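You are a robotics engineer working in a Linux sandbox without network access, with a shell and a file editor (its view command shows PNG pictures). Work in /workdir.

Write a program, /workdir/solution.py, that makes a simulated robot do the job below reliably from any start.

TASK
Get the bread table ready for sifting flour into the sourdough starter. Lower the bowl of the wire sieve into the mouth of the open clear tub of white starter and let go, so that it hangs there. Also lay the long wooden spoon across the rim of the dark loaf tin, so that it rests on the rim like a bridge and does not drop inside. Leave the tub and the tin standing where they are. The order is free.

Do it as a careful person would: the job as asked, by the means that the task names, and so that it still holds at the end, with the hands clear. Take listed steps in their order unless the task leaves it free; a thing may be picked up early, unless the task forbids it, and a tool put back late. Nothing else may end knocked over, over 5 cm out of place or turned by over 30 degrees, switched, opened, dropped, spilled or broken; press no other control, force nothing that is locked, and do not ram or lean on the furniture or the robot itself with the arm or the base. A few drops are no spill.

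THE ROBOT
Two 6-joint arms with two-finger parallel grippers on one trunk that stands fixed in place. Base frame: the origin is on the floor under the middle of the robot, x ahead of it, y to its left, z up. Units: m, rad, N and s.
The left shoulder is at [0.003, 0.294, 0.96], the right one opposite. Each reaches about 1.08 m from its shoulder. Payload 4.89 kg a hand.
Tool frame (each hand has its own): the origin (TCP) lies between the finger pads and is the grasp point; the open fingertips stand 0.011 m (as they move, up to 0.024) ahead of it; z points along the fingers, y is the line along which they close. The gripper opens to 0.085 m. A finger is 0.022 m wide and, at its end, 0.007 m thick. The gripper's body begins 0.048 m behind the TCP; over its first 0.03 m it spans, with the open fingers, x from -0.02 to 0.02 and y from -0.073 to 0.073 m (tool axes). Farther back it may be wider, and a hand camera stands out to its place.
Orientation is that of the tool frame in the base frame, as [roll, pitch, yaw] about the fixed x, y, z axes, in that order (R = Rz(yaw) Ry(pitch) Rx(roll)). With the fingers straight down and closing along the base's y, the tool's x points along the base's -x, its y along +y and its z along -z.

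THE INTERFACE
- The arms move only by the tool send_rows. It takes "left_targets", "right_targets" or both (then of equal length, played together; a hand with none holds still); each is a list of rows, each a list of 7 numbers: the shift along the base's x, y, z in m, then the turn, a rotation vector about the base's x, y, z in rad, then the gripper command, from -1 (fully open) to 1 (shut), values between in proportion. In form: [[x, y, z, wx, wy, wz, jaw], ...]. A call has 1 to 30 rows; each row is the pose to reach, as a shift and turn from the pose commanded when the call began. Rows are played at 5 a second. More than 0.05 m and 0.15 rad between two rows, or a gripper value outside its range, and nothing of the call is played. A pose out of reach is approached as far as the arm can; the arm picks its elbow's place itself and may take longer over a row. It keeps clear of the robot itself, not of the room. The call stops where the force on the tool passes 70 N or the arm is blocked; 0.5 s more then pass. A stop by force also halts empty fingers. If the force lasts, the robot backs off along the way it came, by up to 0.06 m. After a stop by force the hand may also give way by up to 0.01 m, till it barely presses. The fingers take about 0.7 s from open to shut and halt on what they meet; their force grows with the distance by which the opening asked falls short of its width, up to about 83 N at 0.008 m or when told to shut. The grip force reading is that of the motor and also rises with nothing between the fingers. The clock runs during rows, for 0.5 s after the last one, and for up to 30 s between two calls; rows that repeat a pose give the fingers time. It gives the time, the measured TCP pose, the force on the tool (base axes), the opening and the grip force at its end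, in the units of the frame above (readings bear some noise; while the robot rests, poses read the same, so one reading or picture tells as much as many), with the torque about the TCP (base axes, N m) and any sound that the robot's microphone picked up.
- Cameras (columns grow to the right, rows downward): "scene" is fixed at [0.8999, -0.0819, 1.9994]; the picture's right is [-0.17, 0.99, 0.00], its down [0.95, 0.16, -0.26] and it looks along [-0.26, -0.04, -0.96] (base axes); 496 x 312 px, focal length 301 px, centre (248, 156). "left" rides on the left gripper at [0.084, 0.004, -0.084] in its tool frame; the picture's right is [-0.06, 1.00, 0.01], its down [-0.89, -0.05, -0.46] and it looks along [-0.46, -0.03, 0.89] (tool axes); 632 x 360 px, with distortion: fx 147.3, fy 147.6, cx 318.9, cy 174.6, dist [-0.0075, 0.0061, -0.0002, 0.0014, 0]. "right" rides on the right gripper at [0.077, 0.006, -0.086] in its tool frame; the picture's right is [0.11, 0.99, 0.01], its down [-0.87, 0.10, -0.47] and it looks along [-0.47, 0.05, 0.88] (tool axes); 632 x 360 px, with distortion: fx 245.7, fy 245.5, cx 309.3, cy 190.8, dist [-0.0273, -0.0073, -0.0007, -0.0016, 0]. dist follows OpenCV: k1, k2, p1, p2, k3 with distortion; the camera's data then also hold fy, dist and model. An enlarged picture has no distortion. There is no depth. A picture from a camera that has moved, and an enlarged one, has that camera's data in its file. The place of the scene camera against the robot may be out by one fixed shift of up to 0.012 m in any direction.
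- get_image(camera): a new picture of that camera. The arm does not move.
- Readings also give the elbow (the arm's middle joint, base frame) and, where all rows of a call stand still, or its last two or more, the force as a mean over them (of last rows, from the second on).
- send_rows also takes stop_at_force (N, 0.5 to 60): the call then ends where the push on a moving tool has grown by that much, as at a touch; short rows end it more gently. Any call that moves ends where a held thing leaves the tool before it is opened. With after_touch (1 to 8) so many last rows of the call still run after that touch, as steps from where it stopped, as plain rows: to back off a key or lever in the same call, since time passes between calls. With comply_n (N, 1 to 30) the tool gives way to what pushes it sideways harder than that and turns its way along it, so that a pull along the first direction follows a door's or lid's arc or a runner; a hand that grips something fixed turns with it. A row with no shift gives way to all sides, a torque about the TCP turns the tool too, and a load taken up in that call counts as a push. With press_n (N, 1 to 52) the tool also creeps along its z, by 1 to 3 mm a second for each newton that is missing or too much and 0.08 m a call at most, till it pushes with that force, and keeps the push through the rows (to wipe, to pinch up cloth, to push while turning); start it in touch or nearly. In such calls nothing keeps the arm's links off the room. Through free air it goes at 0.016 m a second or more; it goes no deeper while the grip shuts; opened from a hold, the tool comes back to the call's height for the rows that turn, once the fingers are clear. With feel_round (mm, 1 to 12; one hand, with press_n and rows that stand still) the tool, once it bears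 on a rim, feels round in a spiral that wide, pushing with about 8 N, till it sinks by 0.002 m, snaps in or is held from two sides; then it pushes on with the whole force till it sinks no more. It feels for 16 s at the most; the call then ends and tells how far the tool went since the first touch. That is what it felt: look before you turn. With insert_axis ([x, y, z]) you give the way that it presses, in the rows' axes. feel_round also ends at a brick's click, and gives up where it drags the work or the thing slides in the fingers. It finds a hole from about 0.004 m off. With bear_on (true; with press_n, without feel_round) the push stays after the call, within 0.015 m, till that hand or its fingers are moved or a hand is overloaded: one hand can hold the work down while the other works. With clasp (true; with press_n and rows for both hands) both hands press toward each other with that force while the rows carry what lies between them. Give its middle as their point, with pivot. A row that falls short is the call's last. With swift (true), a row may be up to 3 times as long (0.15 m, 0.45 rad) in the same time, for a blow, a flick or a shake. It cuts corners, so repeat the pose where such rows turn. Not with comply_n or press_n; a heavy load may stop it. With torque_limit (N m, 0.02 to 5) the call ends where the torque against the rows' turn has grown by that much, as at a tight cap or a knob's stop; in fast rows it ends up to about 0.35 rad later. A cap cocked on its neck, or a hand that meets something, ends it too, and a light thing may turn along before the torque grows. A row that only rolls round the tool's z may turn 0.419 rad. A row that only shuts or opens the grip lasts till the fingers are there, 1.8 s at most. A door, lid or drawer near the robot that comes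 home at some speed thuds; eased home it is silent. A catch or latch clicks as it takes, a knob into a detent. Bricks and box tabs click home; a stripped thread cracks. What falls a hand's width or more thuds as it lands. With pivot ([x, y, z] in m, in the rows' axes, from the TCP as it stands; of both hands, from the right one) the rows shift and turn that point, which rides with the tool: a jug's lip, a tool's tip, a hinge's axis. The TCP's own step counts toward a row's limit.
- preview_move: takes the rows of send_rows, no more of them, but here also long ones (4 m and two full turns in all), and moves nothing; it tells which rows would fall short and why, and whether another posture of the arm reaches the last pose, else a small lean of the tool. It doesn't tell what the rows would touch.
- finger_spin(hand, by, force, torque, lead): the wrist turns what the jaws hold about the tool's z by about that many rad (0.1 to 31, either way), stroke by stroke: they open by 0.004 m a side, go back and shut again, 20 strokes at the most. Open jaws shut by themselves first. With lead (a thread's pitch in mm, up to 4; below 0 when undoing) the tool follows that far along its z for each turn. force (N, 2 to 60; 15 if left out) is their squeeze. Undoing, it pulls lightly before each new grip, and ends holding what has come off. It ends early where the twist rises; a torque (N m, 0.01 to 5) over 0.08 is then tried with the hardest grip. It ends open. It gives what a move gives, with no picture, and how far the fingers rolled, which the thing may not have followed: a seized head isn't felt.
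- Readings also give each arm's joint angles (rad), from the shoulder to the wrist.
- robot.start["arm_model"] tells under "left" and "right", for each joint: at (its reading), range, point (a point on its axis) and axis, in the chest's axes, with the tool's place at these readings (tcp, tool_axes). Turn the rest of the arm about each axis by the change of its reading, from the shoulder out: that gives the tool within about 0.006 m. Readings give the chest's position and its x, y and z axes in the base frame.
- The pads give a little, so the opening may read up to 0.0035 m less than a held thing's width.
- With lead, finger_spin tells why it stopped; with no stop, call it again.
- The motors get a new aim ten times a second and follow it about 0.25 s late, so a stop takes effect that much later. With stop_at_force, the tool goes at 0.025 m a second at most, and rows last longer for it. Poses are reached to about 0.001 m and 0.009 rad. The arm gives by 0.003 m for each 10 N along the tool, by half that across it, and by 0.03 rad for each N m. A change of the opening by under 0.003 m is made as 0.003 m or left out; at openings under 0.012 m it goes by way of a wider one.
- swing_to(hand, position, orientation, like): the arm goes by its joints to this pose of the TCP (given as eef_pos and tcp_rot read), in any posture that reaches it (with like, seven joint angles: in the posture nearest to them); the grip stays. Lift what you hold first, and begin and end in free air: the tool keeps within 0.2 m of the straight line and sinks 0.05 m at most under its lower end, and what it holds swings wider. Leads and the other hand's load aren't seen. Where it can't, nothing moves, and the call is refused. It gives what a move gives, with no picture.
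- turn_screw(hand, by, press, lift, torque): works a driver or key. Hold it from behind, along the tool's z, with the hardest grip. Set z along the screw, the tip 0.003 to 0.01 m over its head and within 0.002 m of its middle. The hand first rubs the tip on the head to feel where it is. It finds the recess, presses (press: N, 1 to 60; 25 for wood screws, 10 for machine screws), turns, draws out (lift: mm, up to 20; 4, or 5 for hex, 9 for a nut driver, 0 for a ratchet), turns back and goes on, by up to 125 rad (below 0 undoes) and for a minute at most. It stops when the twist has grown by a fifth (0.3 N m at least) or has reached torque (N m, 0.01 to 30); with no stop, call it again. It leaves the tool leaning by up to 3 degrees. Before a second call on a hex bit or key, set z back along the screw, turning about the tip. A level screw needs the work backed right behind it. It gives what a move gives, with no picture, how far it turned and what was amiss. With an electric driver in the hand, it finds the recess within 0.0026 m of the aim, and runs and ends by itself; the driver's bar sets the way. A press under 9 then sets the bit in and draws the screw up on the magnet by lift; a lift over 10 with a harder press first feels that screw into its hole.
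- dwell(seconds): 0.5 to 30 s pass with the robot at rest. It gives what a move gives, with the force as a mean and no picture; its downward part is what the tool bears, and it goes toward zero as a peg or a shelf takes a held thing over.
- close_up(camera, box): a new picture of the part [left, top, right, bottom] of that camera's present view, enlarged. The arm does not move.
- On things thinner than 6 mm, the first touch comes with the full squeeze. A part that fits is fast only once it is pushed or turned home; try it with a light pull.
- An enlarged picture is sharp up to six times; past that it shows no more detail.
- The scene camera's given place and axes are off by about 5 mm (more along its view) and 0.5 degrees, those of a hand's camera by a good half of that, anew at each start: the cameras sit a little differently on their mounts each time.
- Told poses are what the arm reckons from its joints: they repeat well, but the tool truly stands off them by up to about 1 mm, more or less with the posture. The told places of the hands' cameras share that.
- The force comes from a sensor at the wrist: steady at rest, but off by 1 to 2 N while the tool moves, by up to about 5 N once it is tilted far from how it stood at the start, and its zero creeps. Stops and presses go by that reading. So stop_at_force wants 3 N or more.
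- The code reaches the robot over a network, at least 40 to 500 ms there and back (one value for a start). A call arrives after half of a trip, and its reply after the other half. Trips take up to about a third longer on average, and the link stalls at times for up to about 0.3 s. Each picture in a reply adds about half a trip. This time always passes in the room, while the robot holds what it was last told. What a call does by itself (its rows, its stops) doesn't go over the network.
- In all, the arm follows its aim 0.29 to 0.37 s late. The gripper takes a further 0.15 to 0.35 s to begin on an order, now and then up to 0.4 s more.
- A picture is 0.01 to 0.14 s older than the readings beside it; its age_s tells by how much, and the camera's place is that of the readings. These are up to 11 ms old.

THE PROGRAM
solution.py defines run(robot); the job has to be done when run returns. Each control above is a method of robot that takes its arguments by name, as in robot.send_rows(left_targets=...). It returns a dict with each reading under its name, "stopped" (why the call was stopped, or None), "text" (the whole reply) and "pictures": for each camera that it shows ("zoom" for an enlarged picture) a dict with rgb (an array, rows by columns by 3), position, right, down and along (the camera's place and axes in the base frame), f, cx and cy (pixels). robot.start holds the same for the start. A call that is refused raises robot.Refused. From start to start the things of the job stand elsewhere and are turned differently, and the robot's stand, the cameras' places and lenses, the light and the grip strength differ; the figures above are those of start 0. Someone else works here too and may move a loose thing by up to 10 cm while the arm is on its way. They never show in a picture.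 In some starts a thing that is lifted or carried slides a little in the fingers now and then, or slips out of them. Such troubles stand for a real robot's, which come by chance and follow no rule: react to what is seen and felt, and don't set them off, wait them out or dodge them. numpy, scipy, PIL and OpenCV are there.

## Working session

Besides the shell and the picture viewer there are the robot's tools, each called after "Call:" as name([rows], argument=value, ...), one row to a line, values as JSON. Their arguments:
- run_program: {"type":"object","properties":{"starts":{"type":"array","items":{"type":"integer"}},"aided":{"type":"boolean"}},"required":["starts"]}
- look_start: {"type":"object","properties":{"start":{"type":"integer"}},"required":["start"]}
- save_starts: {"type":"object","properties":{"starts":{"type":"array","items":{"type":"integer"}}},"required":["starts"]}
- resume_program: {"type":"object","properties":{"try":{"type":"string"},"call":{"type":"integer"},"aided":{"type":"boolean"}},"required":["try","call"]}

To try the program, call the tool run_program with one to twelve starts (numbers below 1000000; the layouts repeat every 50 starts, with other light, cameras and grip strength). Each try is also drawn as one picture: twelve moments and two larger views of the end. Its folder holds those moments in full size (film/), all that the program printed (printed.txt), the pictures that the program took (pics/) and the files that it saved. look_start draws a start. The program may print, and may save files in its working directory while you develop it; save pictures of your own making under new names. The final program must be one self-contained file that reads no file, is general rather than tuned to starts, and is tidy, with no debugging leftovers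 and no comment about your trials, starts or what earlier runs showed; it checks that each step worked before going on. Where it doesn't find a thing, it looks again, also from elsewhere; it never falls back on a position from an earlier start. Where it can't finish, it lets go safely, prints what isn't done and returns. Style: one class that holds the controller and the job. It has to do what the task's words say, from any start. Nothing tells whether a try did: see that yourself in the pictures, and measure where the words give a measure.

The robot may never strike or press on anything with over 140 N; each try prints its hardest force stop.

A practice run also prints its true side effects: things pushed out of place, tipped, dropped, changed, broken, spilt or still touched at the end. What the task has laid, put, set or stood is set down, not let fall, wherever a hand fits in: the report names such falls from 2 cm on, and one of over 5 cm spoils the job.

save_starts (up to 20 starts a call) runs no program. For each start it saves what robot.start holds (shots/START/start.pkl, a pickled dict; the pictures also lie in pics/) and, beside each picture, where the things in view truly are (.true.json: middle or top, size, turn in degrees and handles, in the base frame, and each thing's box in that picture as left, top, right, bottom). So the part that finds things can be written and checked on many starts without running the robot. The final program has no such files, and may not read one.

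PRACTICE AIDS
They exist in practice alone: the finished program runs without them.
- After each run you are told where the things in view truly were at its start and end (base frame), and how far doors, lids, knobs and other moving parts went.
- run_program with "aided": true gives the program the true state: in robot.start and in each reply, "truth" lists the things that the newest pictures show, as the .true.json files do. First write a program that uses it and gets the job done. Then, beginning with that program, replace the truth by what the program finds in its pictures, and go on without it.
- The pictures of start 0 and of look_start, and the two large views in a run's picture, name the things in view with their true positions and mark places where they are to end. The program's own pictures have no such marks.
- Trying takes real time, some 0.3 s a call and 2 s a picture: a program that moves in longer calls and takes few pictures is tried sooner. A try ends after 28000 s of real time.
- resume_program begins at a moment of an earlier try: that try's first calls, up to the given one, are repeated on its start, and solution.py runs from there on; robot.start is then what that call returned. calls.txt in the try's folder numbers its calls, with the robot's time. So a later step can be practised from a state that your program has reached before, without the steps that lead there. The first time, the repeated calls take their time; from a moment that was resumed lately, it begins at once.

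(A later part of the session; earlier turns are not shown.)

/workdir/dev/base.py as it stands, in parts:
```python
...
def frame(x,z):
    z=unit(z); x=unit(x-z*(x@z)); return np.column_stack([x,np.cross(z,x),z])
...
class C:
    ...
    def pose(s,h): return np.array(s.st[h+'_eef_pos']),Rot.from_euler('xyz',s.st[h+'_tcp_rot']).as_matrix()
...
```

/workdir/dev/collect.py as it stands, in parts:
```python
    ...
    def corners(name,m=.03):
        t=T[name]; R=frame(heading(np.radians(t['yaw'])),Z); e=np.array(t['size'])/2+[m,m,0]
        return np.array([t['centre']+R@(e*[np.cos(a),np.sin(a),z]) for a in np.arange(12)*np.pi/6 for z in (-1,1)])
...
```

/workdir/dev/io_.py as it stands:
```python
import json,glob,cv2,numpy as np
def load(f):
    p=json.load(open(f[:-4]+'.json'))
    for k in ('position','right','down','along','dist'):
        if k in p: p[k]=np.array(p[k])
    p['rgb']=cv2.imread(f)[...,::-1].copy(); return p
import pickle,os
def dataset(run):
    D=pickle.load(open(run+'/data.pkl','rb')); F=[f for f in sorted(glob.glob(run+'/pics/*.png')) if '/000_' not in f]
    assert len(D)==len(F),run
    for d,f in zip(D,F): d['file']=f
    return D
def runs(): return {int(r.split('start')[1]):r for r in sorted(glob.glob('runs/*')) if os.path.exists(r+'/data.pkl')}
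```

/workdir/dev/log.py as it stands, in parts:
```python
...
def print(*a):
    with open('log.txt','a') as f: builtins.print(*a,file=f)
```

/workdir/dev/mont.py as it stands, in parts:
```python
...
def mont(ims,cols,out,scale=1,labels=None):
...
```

View /workdir/dev/m1.png

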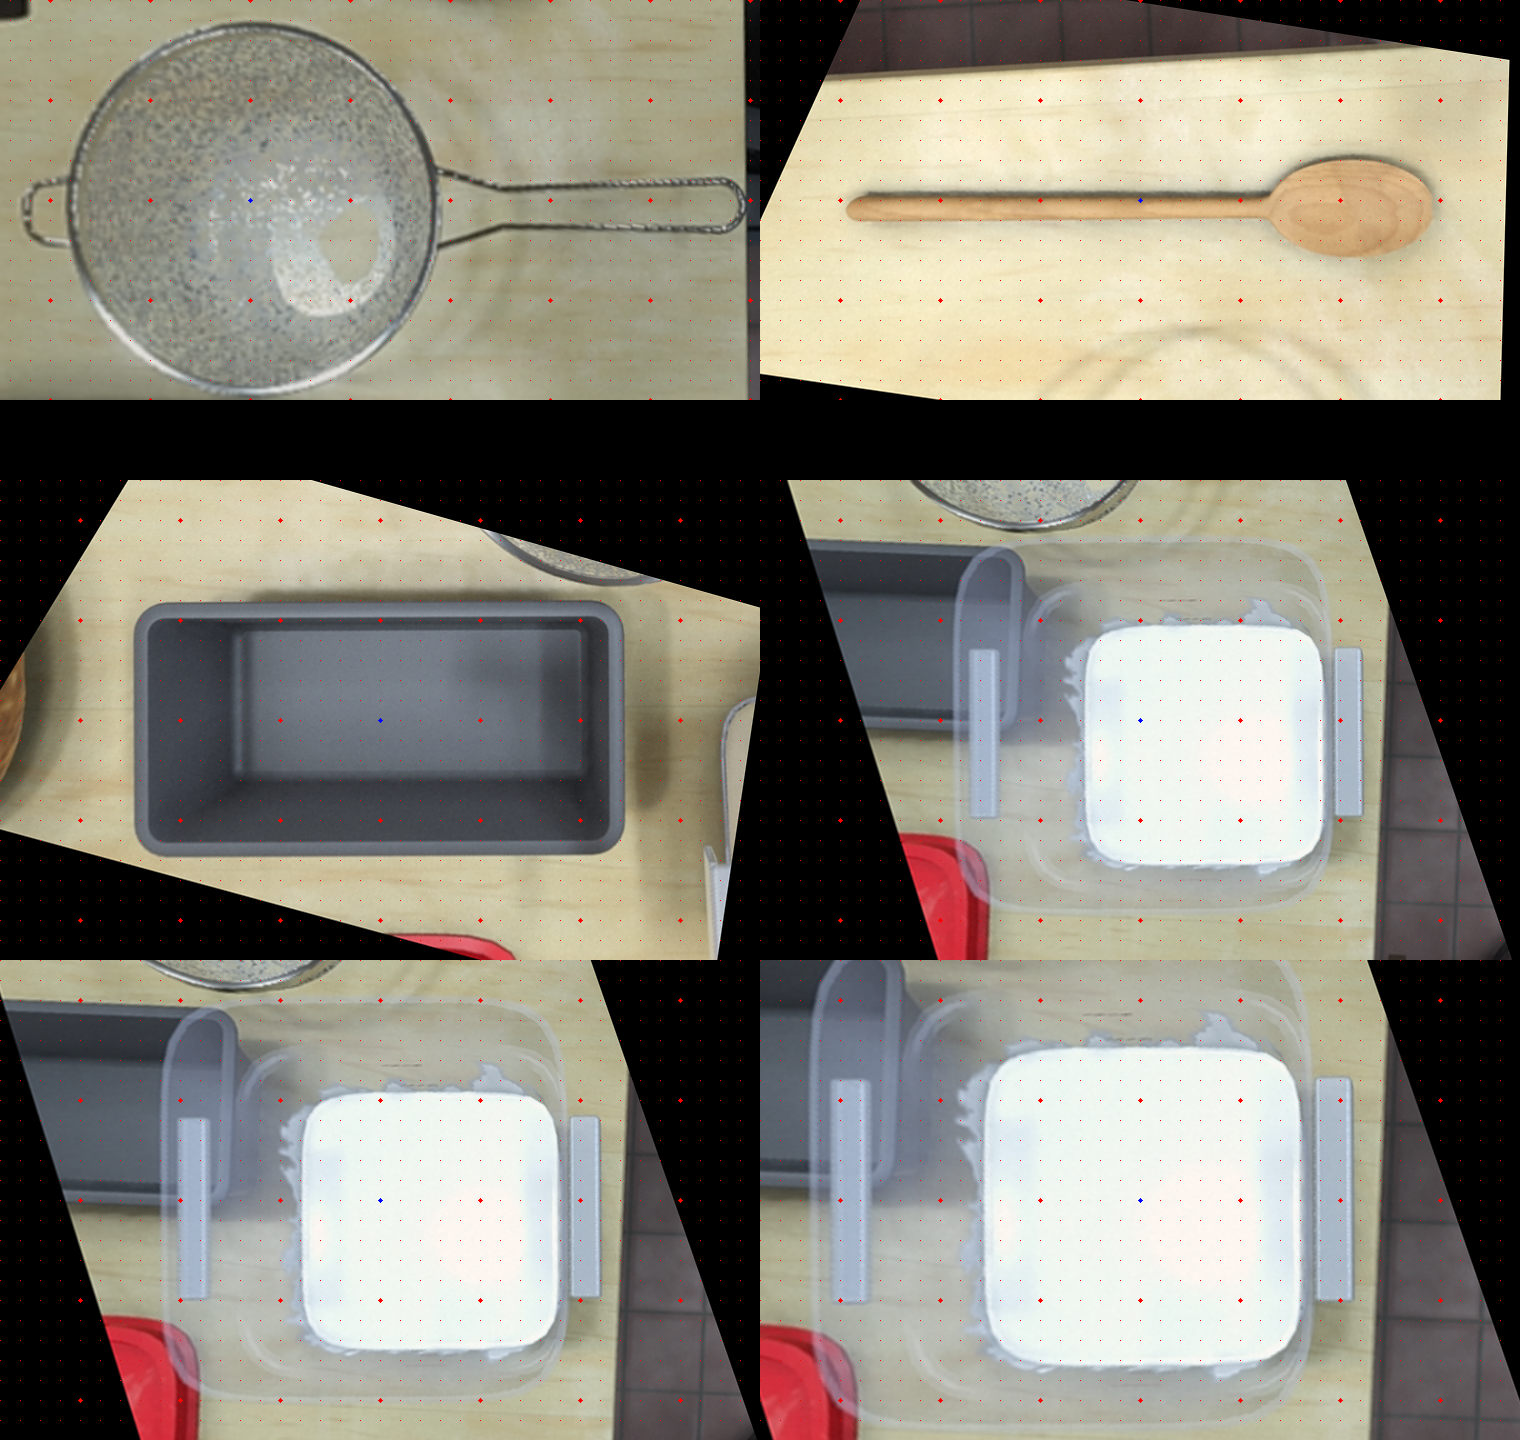

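```bash
cd /workdir; cat > dev/vis.py <<'E'
from collections import namedtuple

import cv2
import numpy as np
from scipy import fft, ndimage
from scipy.spatial.transform import Rotation

UP = np.array([0.0, 0.0, 1.0])

Pose = namedtuple("Pose", "p R size", defaults=[1.0])  # place, axes, factor on the nominal size
View = namedtuple("View", "matrix eye f log free")  # pinhole picture; free marks usable pixels
Outline = namedtuple("Outline", "points normals half part colour")
Match = namedtuple("Match", "pose share")  # share: how much of the visible outline was seen


# ---------------------------------------------------------------- geometry

def unit(v):
    return v / np.linalg.norm(v, axis=-1, keepdims=True)


def turn(vector):
    return cv2.Rodrigues(np.asarray(vector, float))[0]


def turn_between(start, end):
    return Rotation.from_matrix(end @ start.T).as_rotvec()


def level(yaw):
    return turn(yaw * UP)


def yaw_of(pose):
    return np.arctan2(pose.R[1, 0], pose.R[0, 0])


def placed(pose, points):
    """Base-frame places of points that are given in a thing's own frame."""
    return pose.p + pose.size * np.asarray(points, float) @ pose.R.T


def shifted(pose, shift):
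    return pose._replace(p=pose.p + shift)


def compose(outer, inner):
    return Pose(outer.p + outer.R @ inner.p, outer.R @ inner.R, inner.size)


def inverse(pose):
    return Pose(-pose.R.T @ pose.p, pose.R.T)


# ---------------------------------------------------------------- the things' outlines

def oval(half_x, half_y, z=0.0, x=0.0, power=2.0, span=np.pi):
    """Anticlockwise superellipse; a high power makes it a rounded square."""
    angle = np.linspace(-span, span, 241)
    c, s = np.cos(angle), np.sin(angle)
    radius = (np.abs(c) ** power + np.abs(s) ** power) ** (-1 / power)
    return np.c_[x + half_x * radius * c, half_y * radius * s, np.full(len(c), z)]


def oblong(half_x, half_y, corner, z=0.0, x=0.0):
    """Anticlockwise rectangle with round corners."""
    angle = np.radians(np.arange(5, 366, 10))
    arc = np.c_[np.cos(angle), np.sin(angle), 0 * angle]
    return [x, 0, z] + corner * arc + np.sign(arc) * [half_x - corner, half_y - corner, 0]


def mirrored(side):
    """A line on one side of the x axis, continued back along the other."""
    return np.array([(x, y, 0.0) for x, y in side] + [(x, -y, 0.0) for x, y in side[::-1]])


def outline(colour, *strokes):
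    """Samples strokes (line, half width) evenly. A stroke without width is an edge.

    colour weighs log R, G and B so that the thing stands out; None stands for shiny wire,
    which may be lighter or darker than what lies behind it.
    """
    columns = []
    for part, (line, half) in enumerate(strokes):
        run = np.r_[0, np.cumsum(np.linalg.norm(np.diff(line, axis=0), axis=1))]
        marks = np.linspace(0, run[-1], int(run[-1] / 0.005) + 1)
        knots = np.column_stack([np.interp(marks, run, axis) for axis in np.transpose(line)])
        count = len(knots) - 1
        columns.append(((knots[1:] + knots[:-1]) / 2, unit(np.cross(np.diff(knots, axis=0), UP)),
                        np.full(count, half), np.full(count, part)))
    return Outline(*map(np.concatenate, zip(*columns)), colour)


# Origins: the middle of the sieve's ring, of the tub's and tin's rim, and of the spoon.
# x points to the sieve's handle, a tab of the tub, the spoon's head, and along the tin.
OUTLINES = {
    "sieve": outline(
        None,
        (oval(0.0905, 0.0905), 0.0022),
        (mirrored([(0.095, 0.0185), (0.1235, 0.0092), (0.232, 0.0128), (0.2405, 0.009), (0.244, 0.003)]), 0.0017),
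        (mirrored([(-0.094, 0.016), (-0.11, 0.0135), (-0.115, 0.007)]), 0.0017)),
    "tub": outline(
        (-1.0, 0.0, 2.0),
        (oval(0.079, 0.079, z=-0.11, power=6), 0),
        (oval(0.094, 0.094, power=6), 0),
        (oblong(0.0075, 0.046, 0.001, z=-0.031, x=0.1), 0),
        (oblong(0.0075, 0.046, 0.001, z=-0.031, x=-0.1), 0)),
    "spoon": outline(
        (2.0, -1.3, -0.7),
        ([(-0.143, 0, 0), (0.062, 0, 0)], 0.0054),
        (oval(0.0415, 0.0243, x=0.106, z=0.003, span=2.85), 0)),
    "tin": outline(
        (-0.5, -0.2, 0.3),
        (oblong(0.1235, 0.064, 0.015, z=-0.003), 0)),
}


# ---------------------------------------------------------------- vision

def make_view(picture):
    rgb, f = picture["rgb"], picture["f"]
    lens = np.array([[f, 0, picture["cx"] - 0.5], [0, picture.get("fy", f), picture["cy"] - 0.5], [0, 0, 1]])
    free = np.ones(rgb.shape[:2], np.uint8)
    if picture.get("dist") is not None:
        rgb, free = (cv2.undistort(image, lens, np.asarray(picture["dist"], float)) for image in (rgb, free))
    axes, eye = np.array([picture[key] for key in ("right", "down", "along")]), np.array(picture["position"])
    free = cv2.erode(free, np.ones((5, 5), np.uint8), borderValue=0)
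    return View(lens @ np.c_[axes, -axes @ eye], eye, f, np.log(rgb.astype(np.float32) + 15), free)


def project(view, points):
    """Pixels and depths of base-frame points."""
    ray = points @ view.matrix[:, :3].T + view.matrix[:, 3]
    depth = np.maximum(ray[..., 2], 1e-3)
    return ray[..., :2] / depth[..., None], depth


def sample(image, pixels):
    return ndimage.map_coordinates(image, [pixels[..., 1], pixels[..., 0]], order=1, mode="nearest")


def flatten(view, image, corner, cell, count):
    """An image of the view, laid on a level grid indexed [x, y] that begins at corner."""
    grid = np.array([[0, cell, corner[0]], [cell, 0, corner[1]], [0, 0, corner[2]], [0, 0, 1]])
    return cv2.warpPerspective(image, view.matrix @ grid, (count, count), borderMode=cv2.BORDER_REPLICATE,
                               flags=cv2.WARP_INVERSE_MAP | cv2.INTER_LINEAR)


def blur(image, sigma):
    return cv2.GaussianBlur(image, (0, 0), sigma)


def tone(view, colour):
    return view.log @ np.float32(colour or (0.3, 0.4, 0.3))


def table_height(scene, others, middle):
    """The level on which the pictures agree best about the table's edges."""
    def edges(view, corner):
        flat = flatten(view, blur(tone(view, (0.0, 2.0, -1.0)), 0.8), corner, 0.005, 220)
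        return np.array(np.gradient(blur(flat, 1.5))), flatten(view, view.free, corner, 0.005, 220) > 0

    def agreement(z):
        corner = [middle[0] - 0.55, middle[1] - 0.55, z]
        first, first_seen = edges(scene, corner)
        total = 0.0
        for view in others:
            second, seen = edges(view, corner)
            a, b = first[:, seen & first_seen], second[:, seen & first_seen]
            total += (a * b).sum() / (np.linalg.norm(a) * np.linalg.norm(b) + 1e-9)
        return total

    return max(np.arange(0.65, 1.05, 0.005), key=agreement)


def edge_field(views, colour, corner, cell, count):
    """Directions of the edges on a level grid, as complex numbers of size 0 to 1."""
    total, cover = np.zeros((count, count), np.complex64), np.zeros((count, count), np.float32)
    fine = cell / 3
    for view in views:
        pixels = fine * view.f / abs(view.eye[2] - corner[2])
        flat = flatten(view, blur(tone(view, colour), max(0.5, pixels / 2)), corner, fine, 3 * count)
        gx, gy = np.gradient(flat, np.float32(fine))
        if colour:
            real, imag = blur(gx, 2.4), blur(gy, 2.4)
            strength = np.hypot(real, imag) + 12
        else:
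            real, imag = blur(gx * gx - gy * gy, 2.4), blur(2 * gx * gy, 2.4)
            strength = blur(gx * gx + gy * gy, 2.4) + 30 ** 2
        seen = flatten(view, view.free, corner, cell, count)
        total += seen * ((real + 1j * imag) / strength)[::3, ::3]
        cover += seen
    return total / np.maximum(cover, 1)


def search(views, shape, guess, radius, sizes, swing=np.pi, cell=0.003, keep=1):
    """Slides and turns the outline about the guess; gives the best distinct places."""
    extent = max(sizes) * np.linalg.norm(shape.points[:, :2], axis=1).max()
    count = fft.next_fast_len(int(2 * (radius + extent) / cell) + 4)
    corner = guess.p - [count // 2 * cell, count // 2 * cell, 0]
    heights = np.round((placed(guess, shape.points) - guess.p)[:, 2] / 0.012) * 0.012
    layers = [(heights == z, fft.fft2(edge_field(views, shape.colour, corner + z * UP, cell, count)))
              for z in np.unique(heights)]
    trials = [Pose(np.zeros(3), level(yaw) @ guess.R, size) for size in sizes
              for yaw in np.linspace(-swing, swing, 2 * int(swing * extent / (3 * cell)) + 1)]
    best, which = np.full((count, count), -1.0), np.zeros((count, count), int)
    for index, trial in enumerate(trials):
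        cells = np.round(placed(trial, shape.points)[:, :2] / cell).astype(int)
        normals = shape.normals @ trial.R.T
        inward = -(normals[:, 0] + 1j * normals[:, 1])
        across = np.round(normals[:, :2] * shape.half[:, None] / cell).astype(int)
        spectrum = 0
        for chosen, field in layers:
            stamp = np.zeros((count, count), np.complex64)
            if shape.colour:
                bar = chosen & (shape.half > 0)
                stamp[tuple((cells + across)[chosen].T)] = inward[chosen]
                stamp[tuple((cells - across)[bar].T)] = -inward[bar]
            else:
                stamp[tuple(cells[chosen].T)] = inward[chosen] ** 2
            spectrum = spectrum + field * np.conj(fft.fft2(stamp))
        score = fft.ifft2(spectrum).real / len(cells)
        which[score > best] = index
        best = np.maximum(best, score)
    places = corner + cell * np.dstack([*np.indices(best.shape), np.zeros(best.shape)])
    best[np.linalg.norm(places - guess.p, axis=2) > radius] = -1
    found = []
    for _ in range(keep):
        peak = np.unravel_index(best.argmax(), best.shape)
        found.append(Match(trials[which[peak]]._replace(p=places[peak]), best[peak]))
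        best[np.linalg.norm(places - places[peak], axis=2) < 0.05] = -1
    return found


def image_normals(view, shape, pose):
    """Pixels of the outline, its normals in the picture, and pixels per metre."""
    pixels, depth = project(view, placed(pose, shape.points))
    along = unit(project(view, placed(pose, shape.points + 1e-3 * np.cross(UP, shape.normals)))[0] - pixels + 1e-9)
    normals = along[:, ::-1] * [1, -1]
    outward = project(view, placed(pose, shape.points + 1e-3 * shape.normals))[0] - pixels
    return pixels, normals * np.sign((normals * outward).sum(1))[:, None], view.f / depth


def trace(view, image, shape, pose, window):
    """Seeks each point of the outline along its normal: offsets (m), strengths, visibility."""
    pixels, normals, scale = image_normals(view, shape, pose)
    step = 0.0004
    offsets = step * np.arange(-int((2.5 * window + 0.008) / step), int((2.5 * window + 0.008) / step) + 1)
    across = normals * scale[:, None]
    lines = pixels[:, None] + offsets[:, None] * across[:, None]
    along = (across[:, ::-1] * [1, -1])[:, None]
    profile = np.mean([sample(image, lines + t * along) for t in np.linspace(-0.002, 0.002, 5)], axis=0)
    drop = -ndimage.gaussian_filter1d(profile, 2.0 if shape.colour else 1.2, axis=1, order=1) / step
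    half = np.round(shape.half * pose.size / step).astype(int)[:, None]
    outer, inner = (np.take_along_axis(drop, np.clip(np.arange(len(offsets)) + side, 0, len(offsets) - 1), 1)
                    for side in (half, -half))
    if shape.colour:
        response = np.maximum(np.where(half > 0, np.minimum(outer, -inner), outer), 0) / 25
    else:
        response = np.sqrt(np.abs(outer * inner)) / 50
    response = response / (1 + response)
    peak = (response ** 2 * np.exp(-0.5 * (offsets / window) ** 2)).argmax(1)
    return offsets[peak], response[np.arange(len(peak)), peak], sample(view.free, pixels) > 0


def fit(views, shape, guess, freedom, windows=(0.008, 0.006, 0.004, 0.003, 0.002, 0.002), slack=0.001):
    """Draws the outline onto the edges in all views.

    freedom tells how far the pose may leave the guess: shifts along and turns about the thing's
    own axes, then its size. Each view may also be out of place by about slack.
    """
    def pose_at(x, index=None):
        offset = 0 if index is None else x[7 + 3 * index:10 + 3 * index]
        return Pose(guess.p + guess.R @ x[:3] + offset, guess.R @ turn(x[3:6]), guess.size * (1 + x[6]))

    images = [blur(tone(view, shape.colour), max(0.5, 0.0004 * view.f / np.linalg.norm(view.eye - guess.p)))
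              for view in views]
    prior = 1 / np.maximum(np.r_[freedom, [slack] * 3 * len(views)], 1e-6) ** 2
    x = np.zeros(len(prior))
    for window in windows:
        rows, gaps, weights, visible = [], [], [], []
        for index, (view, image) in enumerate(zip(views, images)):
            pixels, normals, scale = image_normals(view, shape, pose_at(x, index))
            gap, strength, seen = trace(view, image, shape, pose_at(x, index), window)
            moved = [project(view, placed(pose_at(x + dx, index), shape.points))[0] for dx in 1e-5 * np.eye(len(x))]
            rows.append((((np.array(moved) - pixels) * normals).sum(2) / scale / 1e-5).T)
            gaps.append(gap)
            weights.append(strength * seen)
            visible.append(seen)
        rows, gaps, weights, visible = map(np.concatenate, (rows, gaps, weights, visible))
        change = np.zeros(len(x))
        for spread in (window, window / 2, window / 3, window / 3):
            pull = weights ** 2 / (1 + ((gaps - rows @ change) / spread) ** 2) ** 2 / 0.002 ** 2
            change = np.linalg.solve((rows.T * pull) @ rows + np.diag(prior), rows.T @ (pull * gaps) - prior * x)
        x += change
    hit = (np.abs(gaps - rows @ change) < 0.0012) & (weights > 0.4)
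    parts = np.tile(shape.part, len(views))
    fit.detail = [round(hit[parts == k].sum() / max(1, visible[parts == k].sum()), 2) for k in np.unique(parts)]
    fit.res = (gaps - rows @ change, weights)
    return Match(pose_at(x), hit.sum() / max(visible.sum(), 12))
E
cat > dev/t1.py <<'E'
import sys,time; sys.path.insert(0,'dev')
from io_ import *; from vis import *
e=[]
for i in range(40):
    p=pickle.load(open(f'shots/{i}/start.pkl','rb'))['pictures']; t=json.load(open(f'shots/{i}/pics/000_scene.true.json'))['things'][0]['foot_top_z'][0]
    t0=time.time(); e.append(round(1000*(table_height(make_view(p['scene']),[make_view(p[h]) for h in ('left','right')],[.62,-.05])-t)))
print(e,time.time()-t0)
E
cat >> dev/io_.py <<'E'
NAMES={'sieve':'sieve','tub':'starter tub','spoon':'wooden spoon','tin':'loaf tin'}
def true_pose(d,name):
    from vis import Pose,level,turn
    t=d['truth'][NAMES[name]]; R=level(np.radians(t['yaw'])); c=np.array(t['centre']); lo,hi=t['foot_top_z']
    if name=='sieve':
        k=t['size'][0]/.358; return Pose(np.r_[c[:2],lo+.085*k]-.064*k*R[:,0],R@turn([0,.1,0]),k)
    if name=='tub': return Pose(np.r_[c[:2],hi],R,t['size'][0]/.215)
    if name=='tin': return Pose(np.r_[c[:2],hi],R,t['size'][0]/.248)
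    k=t['size'][0]/.296; return Pose(np.r_[c[:2],c[2]-.001],R,k)
E
cat > dev/t2.py <<'E'
import sys,time; sys.path.insert(0,'dev')
from io_ import *; from vis import *
from multiprocessing import Pool
cv2.setNumThreads(1)
def job(a):
    s,r=a; D=dataset(r); V=[make_view(load(d['file'])) for d in D if d['tag']=='tile']; out=f'{s:3d}'
    for name,sw in (('sieve',np.pi),('tub',np.pi/2),('spoon',np.pi),('tin',np.pi/2)):
        T=true_pose(D[0],name); t0=time.time()
        g=Pose(np.array([.62,-.05,T.p[2]+np.random.uniform(-.015,.015)]),turn([0,.1*(name=='sieve'),0]),.97)
        m=search(V,OUTLINES[name],g,.48,(.9,.96,1.02) if name in('sieve','tub') else (.9,.97,1.04,1.11),sw,cell=.004,keep=2)
        dy=(np.degrees(yaw_of(m[0].pose)-yaw_of(T))+np.degrees(sw))%np.degrees(2*sw)-np.degrees(sw)
        out+=f' | {name} {1000*np.linalg.norm((m[0].pose.p-T.p)[:2]):4.0f} {dy:4.0f} {m[0].share:.2f} {m[1].share:.2f} {time.time()-t0:.0f}s'
    return out
with Pool(2) as P:
    for o in P.imap(job,runs().items()): print(o)
E
export OMP_NUM_THREADS=1 OPENBLAS_NUM_THREADS=1; python3 dev/t1.py; python3 dev/t2.py
```

```text
[11, 13, 22, 11, -8, 7, -15, 6, -4, 16, -1, 11, -6, -4, 5, 0, -1, 16, 23, 19, 27, 20, -3, 1, -4, 3, -7, 11, 23, -1, 17, 11, 6, 8, 8, 7, 15, 14, 18, 24] 0.3723428249359131
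 13 | sieve   11   -1 0.65 0.47 2s | tub   11    0 0.53 0.30 1s | spoon   13    0 1.09 0.74 1s | tin   14   -0 0.66 0.38 0s
 14 | sieve   14   -1 0.68 0.45 2s | tub   13    0 0.39 0.31 1s | spoon   13   -2 1.06 0.77 1s | tin   19   -2 0.60 0.38 0s
 15 | sieve   18   -0 0.74 0.36 2s | tub    8   -2 0.61 0.28 1s | spoon   21   -1 1.03 0.78 1s | tin    9   -1 0.61 0.38 0s
 16 | sieve    8    0 0.56 0.42 2s | tub   17   -1 0.57 0.35 1s | spoon    9    2 1.06 0.79 1s | tin   18    0 0.62 0.40 0s
 17 | sieve    6    1 0.70 0.37 2s | tub    3    2 0.58 0.29 1s | spoon    5   -2 1.05 0.74 1s | tin    2   -2 0.67 0.44 0s
 18 | sieve    9    1 0.68 0.43 2s | tub    5    0 0.54 0.28 1s | spoon   12   -0 1.13 0.84 1s | tin    6    1 0.65 0.39 0s
 19 | sieve    9   -0 0.79 0.46 2s | tub   12    0 0.52 0.29 1s | spoon   15   -1 1.11 0.84 1s | tin   20   -1 0.62 0.46 0s
 20 | sieve   12    1 0.74 0.42 2s | tub   16    0 0.47 0.26 1s | spoon   16    0 1.02 0.70 1s | tin   15    1 0.66 0.46 0s
 21 | sieve   15   -1 0.69 0.38 2s | tub   18    3 0.61 0.27 1s | spoon   16    2 1.00 0.81 1s | tin   22    1 0.68 0.40 0s
 22 | sieve    8   -0 0.63 0.45 2s | tub    4    2 0.54 0.32 1s | spoon    8    0 1.15 0.85 1s | tin   15   -1 0.63 0.36 0s
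 23 | sieve    8   -0 0.73 0.41 2s | tub    8   -2 0.60 0.28 1s | spoon    8   -2 1.01 0.73 1s | tin    9    1 0.60 0.37 0s
 24 | sieve    9   -0 0.57 0.40 2s | tub   12    0 0.44 0.30 1s | spoon    8    1 1.13 0.80 1s | tin    8   -1 0.57 0.43 0s
 25 | sieve    8   -0 0.67 0.37 2s | tub    6    0 0.51 0.30 1s | spoon   14    2 1.00 0.78 1s | tin    9    1 0.67 0.41 0s
 26 | sieve    8    0 0.72 0.36 2s | tub    7    1 0.54 0.29 1s | spoon   11    0 1.12 0.83 1s | tin    5    3 0.67 0.42 0s
 27 | sieve    9   -1 0.62 0.44 2s | tub    7   -1 0.53 0.30 1s | spoon    9   -0 1.11 0.80 1s | tin    6   -0 0.69 0.42 0s
 28 | sieve   22    1 0.77 0.51 2s | tub   16    4 0.44 0.29 1s | spoon   17    3 0.95 0.75 1s | tin   17   -2 0.64 0.39 0s
 29 | sieve   14    0 0.71 0.35 2s | tub   16   -2 0.53 0.27 1s | spoon   20   -3 1.01 0.78 1s | tin   18   -2 0.68 0.37 0s
 30 | sieve    4    1 0.72 0.41 2s | tub    9   -1 0.56 0.30 1s | spoon   14    1 0.97 0.75 1s | tin    3    2 0.65 0.42 0s
 31 | sieve   16    0 0.66 0.39 2s | tub   17   -1 0.61 0.37 1s | spoon   14    1 0.96 0.76 1s | tin   18   -1 0.65 0.37 0s
 32 | sieve   12   -1 0.52 0.43 2s | tub   11   -1 0.34 0.29 1s | spoon   14    1 1.05 0.74 1s | tin    9    1 0.67 0.35 0s
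 33 | sieve    8    2 0.74 0.39 2s | tub    8    2 0.60 0.32 1s | spoon    6   -1 1.09 0.83 1s | tin    7   -1 0.67 0.45 0s
 34 | sieve    9   -1 0.69 0.37 2s | tub   15    2 0.61 0.30 1s | spoon   13    0 1.06 0.75 1s | tin   11   -0 0.63 0.36 0s
 35 | sieve    9    1 0.75 0.37 2s | tub   16    3 0.45 0.34 1s | spoon   21   -0 1.13 0.80 1s | tin    9    2 0.68 0.42 0s
 36 | sieve    8    1 0.73 0.45 2s | tub   12    2 0.42 0.31 1s | spoon    3   -2 1.01 0.78 1s | tin   10    0 0.63 0.41 0s
 37 | sieve   16   -0 0.80 0.39 2s | tub   12    3 0.53 0.28 1s | spoon   18   -0 0.97 0.83 1s | tin    5    4 0.57 0.42 0s
 38 | sieve   11   -2 0.78 0.46 2s | tub    9   -3 0.43 0.29 1s | spoon   12   -1 1.09 0.76 1s | tin    6   -2 0.68 0.38 0s
```

```bash
cd /workdir; sed -i 's|score = fft.ifft2(spectrum).real / len(cells)|score = fft.ifft2(spectrum).real / (len(cells) + (np.count_nonzero(shape.half) if shape.colour else 0))|' dev/vis.py; cat >> dev/vis.py <<'E'


def triangulate(views, points):
    """Where the rays from each view through its point meet."""
    rays = [unit(point - view.eye) for view, point in zip(views, points)]
    planes = [np.eye(3) - np.outer(ray, ray) for ray in rays]
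    return np.linalg.solve(sum(planes), sum(plane @ view.eye for plane, view in zip(planes, views)))
E
cat >> dev/io_.py <<'E'
def overlay(v,shape,pose,col=(0,0,255),im=None):
    from vis import project,placed
    if im is None:
        im=np.clip(np.exp(v.log)-15,0,255).astype(np.uint8)[...,::-1].copy(); im[v.free==0,1]=90
    for u in project(v,placed(pose,shape.points))[0]:
        if np.abs(u).max()<5000: cv2.circle(im,(int(round(u[0])),int(round(u[1]))),1,col,-1)
    return im
E
cat > dev/t3.py <<'E'
import sys,time; sys.path.insert(0,'dev')
from io_ import *; from vis import *; from mont import *
from multiprocessing import Pool
cv2.setNumThreads(1); np.set_printoptions(linewidth=200,suppress=True)
def job(a):
    s,r,name=a; D={d['tag']:d for d in dataset(r)}; V=[make_view(load(D[name+k]['file'])) for k in '01']
    T=true_pose(D[name+'0'],name); sh=OUTLINES[name]; rng=np.random.default_rng(s)
    g=Pose(T.p+rng.uniform(-1,1,3)*[.018,.018,.025],level(rng.uniform(-.06,.06))@T.R,T.size*rng.uniform(.96,1.04))
    ms=[search([v],sh,g,.05,g.size*np.linspace(.88,1.12,7),.12)[0] for v in V]
    p=triangulate(V,[m.pose.p for m in ms]); g=Pose(p,ms[0].pose.R,np.mean([m.pose.size*np.linalg.norm(p-v.eye)/np.linalg.norm(m.pose.p-v.eye) for m,v in zip(ms,V)]))
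    tl={'sieve':(.1,.1),'spoon':(0,.1)}.get(name,(0,0))
    m=fit(V,sh,g,[.02,.02,.02,*tl,.1,.05]); w=np.degrees(Rotation.from_matrix(T.R.T@m.pose.R).as_rotvec())
    return s,np.r_[1000*(m.pose.p-T.p),w,100*(m.pose.size/T.size-1),100*m.share,100*np.array(fit.detail),100*ms[0].share,100*ms[1].share,1000*np.linalg.norm(g.p-m.pose.p)],overlay(V[0],sh,m.pose),fit.res
ims=[]
with Pool(2) as P:
  for name in OUTLINES:
    O=P.map(job,[(s,r,name) for s,r in runs().items()]); A=np.array([o[1] for o in O]); print(name)
    for f in (np.mean,np.std,np.min,np.max): print(' ',f.__name__,f(A,0).round(1))
    k=np.argsort(A[:,7]); ims+=[O[i][2] for i in (k[0],k[1],k[-1])]; print('  worst',[O[i][0] for i in k[:3]])
    G=np.array([o[3][0].reshape(2,-1) for o in O]).reshape(-1,len(OUTLINES[name].part)); print('  res',[round(1000*np.median(G[:,OUTLINES[name].part==k]),2) for k in np.unique(OUTLINES[name].part)])
mont(ims,3,'dev/m1.png',scale=.8)
E
export OMP_NUM_THREADS=1 OPENBLAS_NUM_THREADS=1; time python3 dev/t3.py
```

```text
sieve
  mean [ 0.6  0.9 -1.5 -1.   0.7 -0.1  0.2 93.6 94.  99.1 60.5 75.  72.8  3.1]
  std [ 1.6  2.3  2.8  0.4  0.3  0.4  0.3  3.9  6.   1.4 16.1  4.2  5.3  1.9]
  min [-2.2 -4.1 -9.3 -1.7  0.1 -0.7 -0.5 82.4 76.  94.  33.  68.1 58.   0.3]
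  max [  3.9   4.5   2.5  -0.1   1.5   0.7   0.9  99.2 100.  100.  100.   81.7  79.2   7.8]
  worst [35, 30, 37]
  res [np.float64(0.0), np.float64(0.01), np.float64(-0.8)]
tub
  mean [ 0.8  0.5  0.2  0.  -0.   0.1  0.  93.  91.6 90.9 97.7 99.  61.7 62.   2.9]
  std [ 1.6  2.2  2.9  0.   0.   0.4  0.2  5.9 15.7  3.6  6.   3.1  5.7  7.1  1.9]
  min [-2.9 -3.6 -7.8 -0.  -0.  -0.6 -0.4 71.1 33.  86.  77.  85.  48.8 38.8  0.7]
  max [  3.4   4.    5.7   0.    0.    0.8   0.5  99.4 100.  100.  100.  100.   70.3  73.3   7.6]
  worst [35, 28, 25]
  res [np.float64(0.02), np.float64(0.02), np.float64(-0.0), np.float64(-0.0)]
spoon
  mean [  3.7   0.5  -0.3  -0.   -0.8  -0.   -0.2  97.9 100.   95.7  74.   73.8   7. ]
  std [2.1 2.8 3.7 0.  0.8 0.4 1.8 1.3 0.  2.7 6.1 5.5 3.4]
  min [ -1.2  -4.4  -8.9  -0.   -2.6  -0.6  -3.4  95.6 100.   91.   57.4  55.8   1. ]
  max [  7.9   6.8   5.2   0.    0.5   0.9   2.9 100.  100.  100.   82.9  82.3  14.1]
  worst [28, 30, 31]
  res [np.float64(-0.0), np.float64(0.01)]
tin
  mean [ 2.8 -2.4  2.9 -0.   0.  -0.1 -3.2 90.2 90.2 63.5 63.3  4.4]
  std [ 2.6  3.5  4.1  0.   0.   0.3  3.  12.5 12.5  4.9  4.8  2.2]
  min [-4.3 -9.2 -3.6 -0.  -0.  -0.7 -9.5 65.3 65.  55.4 51.4  1.3]
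  max [  7.7   3.4  15.    0.    0.    0.6   0.8 100.  100.   74.2  71.4   8.9]
  worst [14, 36, 19]
  res [np.float64(0.0)]
real	0m9.561s
user	0m16.492s
sys	0m0.660s
```

View /workdir/dev/m1.png

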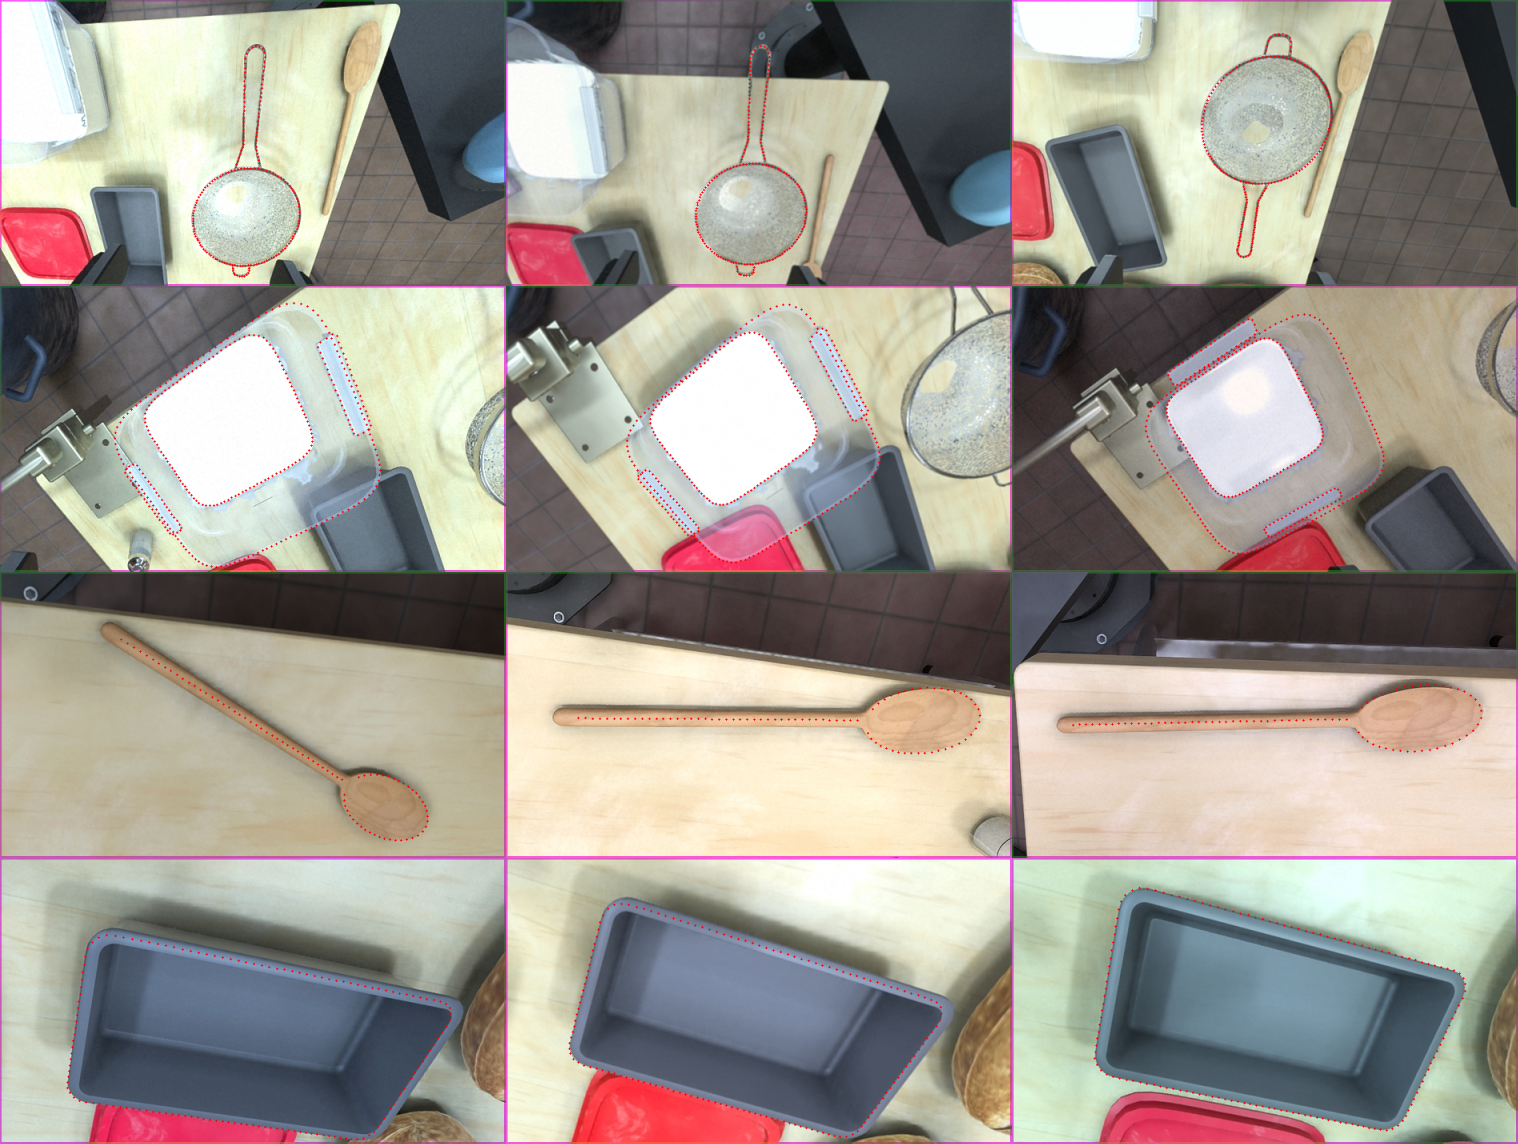

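```bash
cd /workdir; python3 - <<'E'
s=open('dev/vis.py').read()
s=s.replace("""        (oblong(0.1235, 0.064, 0.015, z=-0.003), 0)),""","""        (oblong(0.1235, 0.064, 0.016, z=-0.003), 0),
        (oblong(0.116, 0.0565, 0.009, z=-0.002), 0)),""")
s=s.replace("(-0.5, -0.2, 0.3)","(-0.7, -0.4, 0.3)")
s=s.replace("""        (oval(0.0415, 0.0243, x=0.106, z=0.003, span=2.85), 0)),""","""        (oval(0.0415, 0.0243, x=0.1065, z=0.004, span=2.85), 0),
        (oval(-0.007, -0.0056, x=-0.141, span=1.7), 0)),""").replace("(-0.143, 0, 0)","(-0.139, 0, 0)")
s=s.replace("[(-0.094, 0.016), (-0.11, 0.0135), (-0.115, 0.007)]","[(-0.094, 0.0165), (-0.11, 0.0145), (-0.1165, 0.007)]")
s+='''

def hide_gripper(view, tool, width):
    """Marks the pixels that the hand's own fingers and body cover."""
    finger = [(0.012, width / 2 - 0.002, 0.024), (0.012, width / 2 + 0.013, 0.024),
              (0.02, width / 2 - 0.002, -0.06), (0.02, 0.08, -0.06), (0.02, width / 2 + 0.035, -0.02)]
    parts = [[(sx * x, side * y, z) for x, y, z in finger for sx in (-1, 1)] for side in (-1, 1)]
    parts.append([(x, y, z) for x in (-0.03, 0.03) for y in (-0.05, 0.05) for z in (-0.06, -0.075)])
    for part in parts:
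        cv2.fillConvexPoly(view.free, cv2.convexHull(project(view, placed(tool, part))[0].astype(np.int32)), 0)
'''
open('dev/vis.py','w').write(s)
E
export OMP_NUM_THREADS=1 OPENBLAS_NUM_THREADS=1; python3 dev/t3.py | grep -v -e res -e worst | tail -n +1 | sed '6,10d'
cat >> dev/io_.py <<'E'
def dview(d):
    from vis import make_view,hide_gripper,Pose
    v=make_view(load(d['file']))
    if d['cam']!='scene': hide_gripper(v,Pose(*d['pose'][d['cam']]),d['width'][d['cam']])
    return v
E
cat > dev/t4.py <<'E'
import sys,time; sys.path.insert(0,'dev')
from io_ import *; from vis import *; from mont import *
from multiprocessing import Pool
cv2.setNumThreads(1); np.set_printoptions(linewidth=200,suppress=True)
def job(a):
    s,r,name=a; D={d['tag']:d for d in dataset(r)}; V=[dview(D[name+k]) for k in '01']
    T=true_pose(D[name+'0'],name); sh=OUTLINES[name]
    g=fit(V,sh,T,[.02,.02,.02,.1*(name=='sieve'),.1,.1,.05]).pose; out=f'{s}'; ims=[]
    for t in ('hover','at','lifted','over'):
        d=D.get(name+'_'+t)
        if d is None: continue
        v=dview(d); tool=Pose(*d['pose'][d['cam']])
        if t in('hover','at'):
            m=fit([v],sh,g,[.01,.01,.003,.01,.02,.03,0],windows=(.005,.004,.003,.002),slack=0); q=g
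            if t=='at': held=compose(inverse(tool),m.pose)
        else:
            q=compose(tool,held); m=fit([v],sh,q,[.01,.01,.02,.05,.15,.05,0],windows=(.005,.004,.003,.002),slack=0)
        out+=f' | {t} {m.share:.2f} {"/".join(str(int(100*x)) for x in fit.detail[:2])} '+','.join(f'{x:.0f}' for x in np.r_[1000*q.R.T@(m.pose.p-q.p),np.degrees(q.R.T@turn_between(q.R,m.pose.R))[1:]])
        ims.append(overlay(v,sh,m.pose))
    return out,ims
ims=[]
with Pool(2) as P:
  for name in ('sieve','spoon'):
    O=P.map(job,[(s,r,name) for s,r in runs().items()]); print(name)
    for o in O[::2 if name=='sieve' else 1]: print(o[0])
    for k in (0,7): ims+=O[k][1]
mont(ims,4,'dev/m1.png',scale=.6)
E
python3 dev/t4.py
```

```text
sieve
  mean [ 0.6  0.9 -1.4 -1.   0.7 -0.1  0.2 92.8 94.  98.8 53.7 74.9 72.8  3.2]
  std [ 1.6  2.3  2.8  0.4  0.3  0.4  0.3  3.6  6.1  1.6 11.6  4.2  5.4  1.9]
  min [-2.3 -4.2 -9.3 -1.7  0.2 -0.7 -0.5 82.  75.  93.  38.  67.7 57.6  0.4]
  max [  4.    4.5   2.5  -0.1   1.5   0.7   0.9  96.3  99.  100.   88.   81.8  79.4   7.7]
spoon
  mean [  2.4   0.2   1.7   0.    0.3  -0.4   0.   97.5 100.   95.4  94.2  73.5  73.3   6.5]
  std [ 2.1  3.   4.3  0.   1.   0.4  1.7  1.7  0.   3.1 11.7  6.1  5.7  5.7]
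  min [ -2.9  -4.5  -5.5  -0.   -0.7  -1.1  -7.1  92.2 100.   86.   62.   58.   54.2   1.7]
  max [  5.7   9.6  13.9   0.1   3.5   0.3   1.9 100.  100.  100.  100.   82.2  81.6  22.9]
tin
  mean [ 1.7  0.3  3.5  0.   0.  -0.  -0.1 88.1 86.  90.3 61.8 60.8  6.8]
  std [ 4.8  5.1 12.6  0.   0.   0.4  4.8 12.3 11.2 15.3  7.8  6.4  3.6]
  min [ -9.1 -14.7 -30.3  -0.   -0.   -0.7  -8.2  59.2  62.   52.   51.5  53.3   2.8]
  max [ 14.2  11.   27.2   0.    0.    0.7  17.3 100.  100.  100.   79.1  78.4  14.9]
sieve
13 | hover 0.96 98/95 6,4,0,0,0 | at 0.96 90/100 7,3,1,0,0 | lifted 0.94 91/97 1,1,2,3,0 | over 0.99 98/100 1,1,1,3,0
15 | hover 0.66 69/59 7,-1,-0,0,-0 | at 0.69 76/56 7,-1,0,0,-0 | lifted 0.28 25/32 2,3,-13,-0,-2
17 | hover 0.77 55/98 5,2,-0,0,0 | at 0.94 91/95 4,4,0,0,0 | lifted 0.87 83/91 2,1,-8,-2,0 | over 0.93 98/89 0,1,1,1,0
19 | hover 0.98 98/98 -1,5,0,0,0 | at 0.97 95/98 -1,6,0,-0,0 | lifted 0.96 97/96 -0,-0,0,0,1 | over 0.93 100/87 -1,-1,0,0,1
21 | hover 0.99 98/100 -1,1,-0,-0,-0 | at 0.96 91/98 0,0,-0,0,0 | lifted 0.94 97/91 0,-0,-1,0,0 | over 0.97 100/95 -1,-0,2,0,1
23 | hover 0.97 98/97 -1,-1,-0,-0,-0 | at 0.92 89/94 -0,-1,-1,-0,-0 | lifted 0.98 98/98 -0,-1,-1,-1,0 | over 0.91 100/80 -1,-2,-1,-0,0
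25 | hover 0.93 88/98 3,-4,-0,0,0 | at 0.97 93/100 3,-4,-0,0,0 | lifted 0.98 96/100 2,-1,-7,-1,0 | over 0.99 100/98 -0,-0,2,2,-0
27 | hover 0.72 77/68 4,2,0,-0,0 | at 0.80 86/75 4,2,0,0,-0 | lifted 0.32 36/30 2,-2,-11,-2,-1
29 | hover 0.72 65/94 -1,0,0,-0,0 | at 0.82 80/89 -1,1,0,-0,-0 | lifted 0.34 22/90 -3,-2,-12,3,-1
31 | hover 0.99 98/100 2,6,-0,0,-0 | at 0.99 100/98 3,6,-0,0,-0 | lifted 0.98 94/100 -1,-0,2,0,0 | over 0.93 97/91 -1,0,2,0,0
33 | hover 0.95 98/92 1,1,0,-0,-0 | at 0.91 80/100 1,0,0,-0,0 | lifted 0.97 100/94 1,-1,-6,-1,0 | over 0.94 100/88 0,-0,-1,-0,0
35 | hover 0.94 87/100 0,3,0,0,0 | at 0.98 95/100 -0,3,0,0,-0 | lifted 0.94 90/98 1,-0,1,2,0 | over 0.96 100/93 -1,-0,-0,-1,-0
37 | hover 0.78 62/84 0,0,1,0,0 | at 0.96 85/98 1,1,0,0,-0 | lifted 0.98 100/98 0,0,3,2,0 | over 0.95 100/94 1,0,4,2,0
spoon
13 | hover 0.97 100/95 1,2,-0,-0,0 | at 1.00 100/100 -1,2,-1,0,0 | lifted 1.00 100/0 -0,-1,-0,0,-0 | over 0.71 71/0 -0,-1,-0,0,-1
14 | hover 1.00 100/100 7,2,-0,-0,0 | at 1.00 100/100 4,1,0,-0,0 | lifted 1.00 100/0 -0,-0,0,-0,-0 | over 0.55 55/0 -0,-1,0,-0,-0
15 | hover 0.97 100/95 1,0,-0,-0,0 | at 0.13 0/24 0,-3,-0,-0,-0 | lifted 0.69 75/25 -0,2,-0,0,-0 | over 0.49 50/33 -0,2,-1,1,-0
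16 | hover 0.99 100/97 -1,6,-0,-0,-0 | at 0.95 100/91 -2,5,-1,0,-0 | lifted 1.00 100/0 0,-0,-0,-0,0 | over 0.89 88/100 -0,1,-2,1,1
17 | hover 1.00 100/100 -2,-6,-1,0,0 | at 1.00 100/100 -2,-6,-1,0,0 | lifted 0.94 87/100 0,-1,0,0,-0 | over 0.77 50/100 -0,-1,-1,-0,-0
18 | hover 0.97 100/100 -2,-3,-0,0,0 | at 1.00 100/100 -2,-2,-0,0,0 | lifted 0.98 96/100 -0,-1,-1,0,0 | over 0.86 71/100 -1,-1,-1,0,0
19 | hover 1.00 100/100 -1,-4,-1,1,0 | at 1.00 100/100 -1,-4,-1,0,0 | lifted 0.68 48/100 -0,0,-1,0,-0 | over 0.82 70/100 -1,-0,-1,0,0
20 | hover 0.95 100/90 -1,4,0,-0,0 | at 0.91 100/85 -0,4,0,-0,0 | lifted 1.00 100/100 0,-0,3,-1,0 | over 0.97 97/100 0,-1,1,-1,0
21 | hover 0.00 0/0 1,4,0,-0,0 | at 0.03 0/6 0,3,-0,-0,0 | lifted 0.05 5/0 0,-1,3,0,0 | over 0.00 0/0 0,1,-1,-0,-0
22 | hover 1.00 100/100 -1,0,-0,0,0 | at 1.00 100/100 -0,0,-0,0,0 | lifted 0.69 50/100 0,-0,1,1,-0 | over 0.88 80/100 -1,-0,2,1,-0
23 | hover 1.00 100/100 -5,-3,-0,0,0 | at 1.00 100/100 -5,-2,-1,0,0 | lifted 0.95 83/100 0,-1,0,0,0 | over 0.86 100/79 -0,-1,0,0,0
24 | hover 1.00 100/100 -3,-5,-1,0,0 | at 0.16 0/28 1,-3,-0,-0,-0 | lifted 0.43 72/10 -1,-1,-3,1,1 | over 0.32 42/23 2,-0,-9,3,-0
25 | hover 1.00 100/100 3,-3,-0,-0,0 | at 0.00 0/0 -0,-1,-0,0,-0 | lifted 0.00 0/0 0,0,-0,-0,-0
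26 | hover 1.00 100/100 0,-2,-0,0,0 | at 1.00 100/100 1,-2,-0,0,0 | lifted 1.00 100/100 1,-1,-0,0,-1 | over 0.86 56/100 -1,-1,1,1,-0
27 | hover 1.00 100/100 -2,-3,-1,0,0 | at 0.97 95/100 -2,-3,-1,0,0 | lifted 0.82 67/100 1,-0,-0,0,-0 | over 0.76 80/72 -1,-0,-1,0,0
28 | hover 0.99 100/97 1,3,-0,-0,-0 | at 0.00 0/0 0,-1,0,-0,-0 | lifted 0.00 0/0 0,-0,0,0,0
29 | hover 1.00 100/100 2,-1,0,0,0 | at 1.00 100/100 2,-1,-1,0,0 | lifted 0.92 88/100 -1,-1,-1,1,0 | over 0.80 69/100 -2,-1,-0,1,-0
30 | hover 0.47 88/18 -2,-11,-0,0,1 | at 0.08 0/14 0,2,0,0,0 | lifted 0.00 0/0 -0,-1,-1,-0,0
31 | hover 1.00 100/100 -5,6,0,0,0 | at 0.52 80/0 0,-2,0,0,-0 | lifted 0.23 0/33 1,-1,-0,1,-1 | over 0.13 0/22 1,-0,-2,1,-0
32 | hover 1.00 100/100 -3,0,0,0,0 | at 1.00 100/100 -3,1,0,-0,0 | lifted 1.00 100/100 -0,-1,-0,0,0 | over 0.79 56/100 -0,-1,1,0,0
33 | hover 1.00 100/100 6,-1,-0,0,0 | at 1.00 100/100 7,-0,-1,1,0 | lifted 0.93 87/100 -1,-0,-1,1,-0 | over 0.84 71/100 -2,-1,0,1,-0
34 | hover 1.00 100/100 -6,-0,1,0,0 | at 0.97 100/100 -6,0,1,0,1 | lifted 0.95 92/100 0,-1,2,1,-1 | over 0.87 80/100 0,-1,2,1,-0
35 | hover 0.01 0/3 0,2,-0,0,0 | at 0.21 0/31 -0,-3,0,-0,-0 | lifted 0.03 0/4 -0,0,1,-0,0 | over 0.08 0/12 -1,-1,3,-1,-0
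36 | hover 1.00 100/100 -4,-2,-1,0,0 | at 1.00 100/100 -4,-3,-1,0,0 | lifted 0.76 56/100 -0,0,-1,0,-0 | over 0.86 75/100 -0,0,-1,0,-1
37 | hover 1.00 100/100 -2,-1,0,0,0 | at 0.05 0/11 0,0,-0,0,0 | lifted 0.24 0/28 2,0,-3,1,0
38 | hover 1.00 100/100 3,-3,-0,0,0 | at 1.00 100/100 3,-3,-0,0,0 | lifted 0.94 89/100 -1,-0,-0,0,0 | over 0.64 36/100 -1,-1,-1,1,1
```

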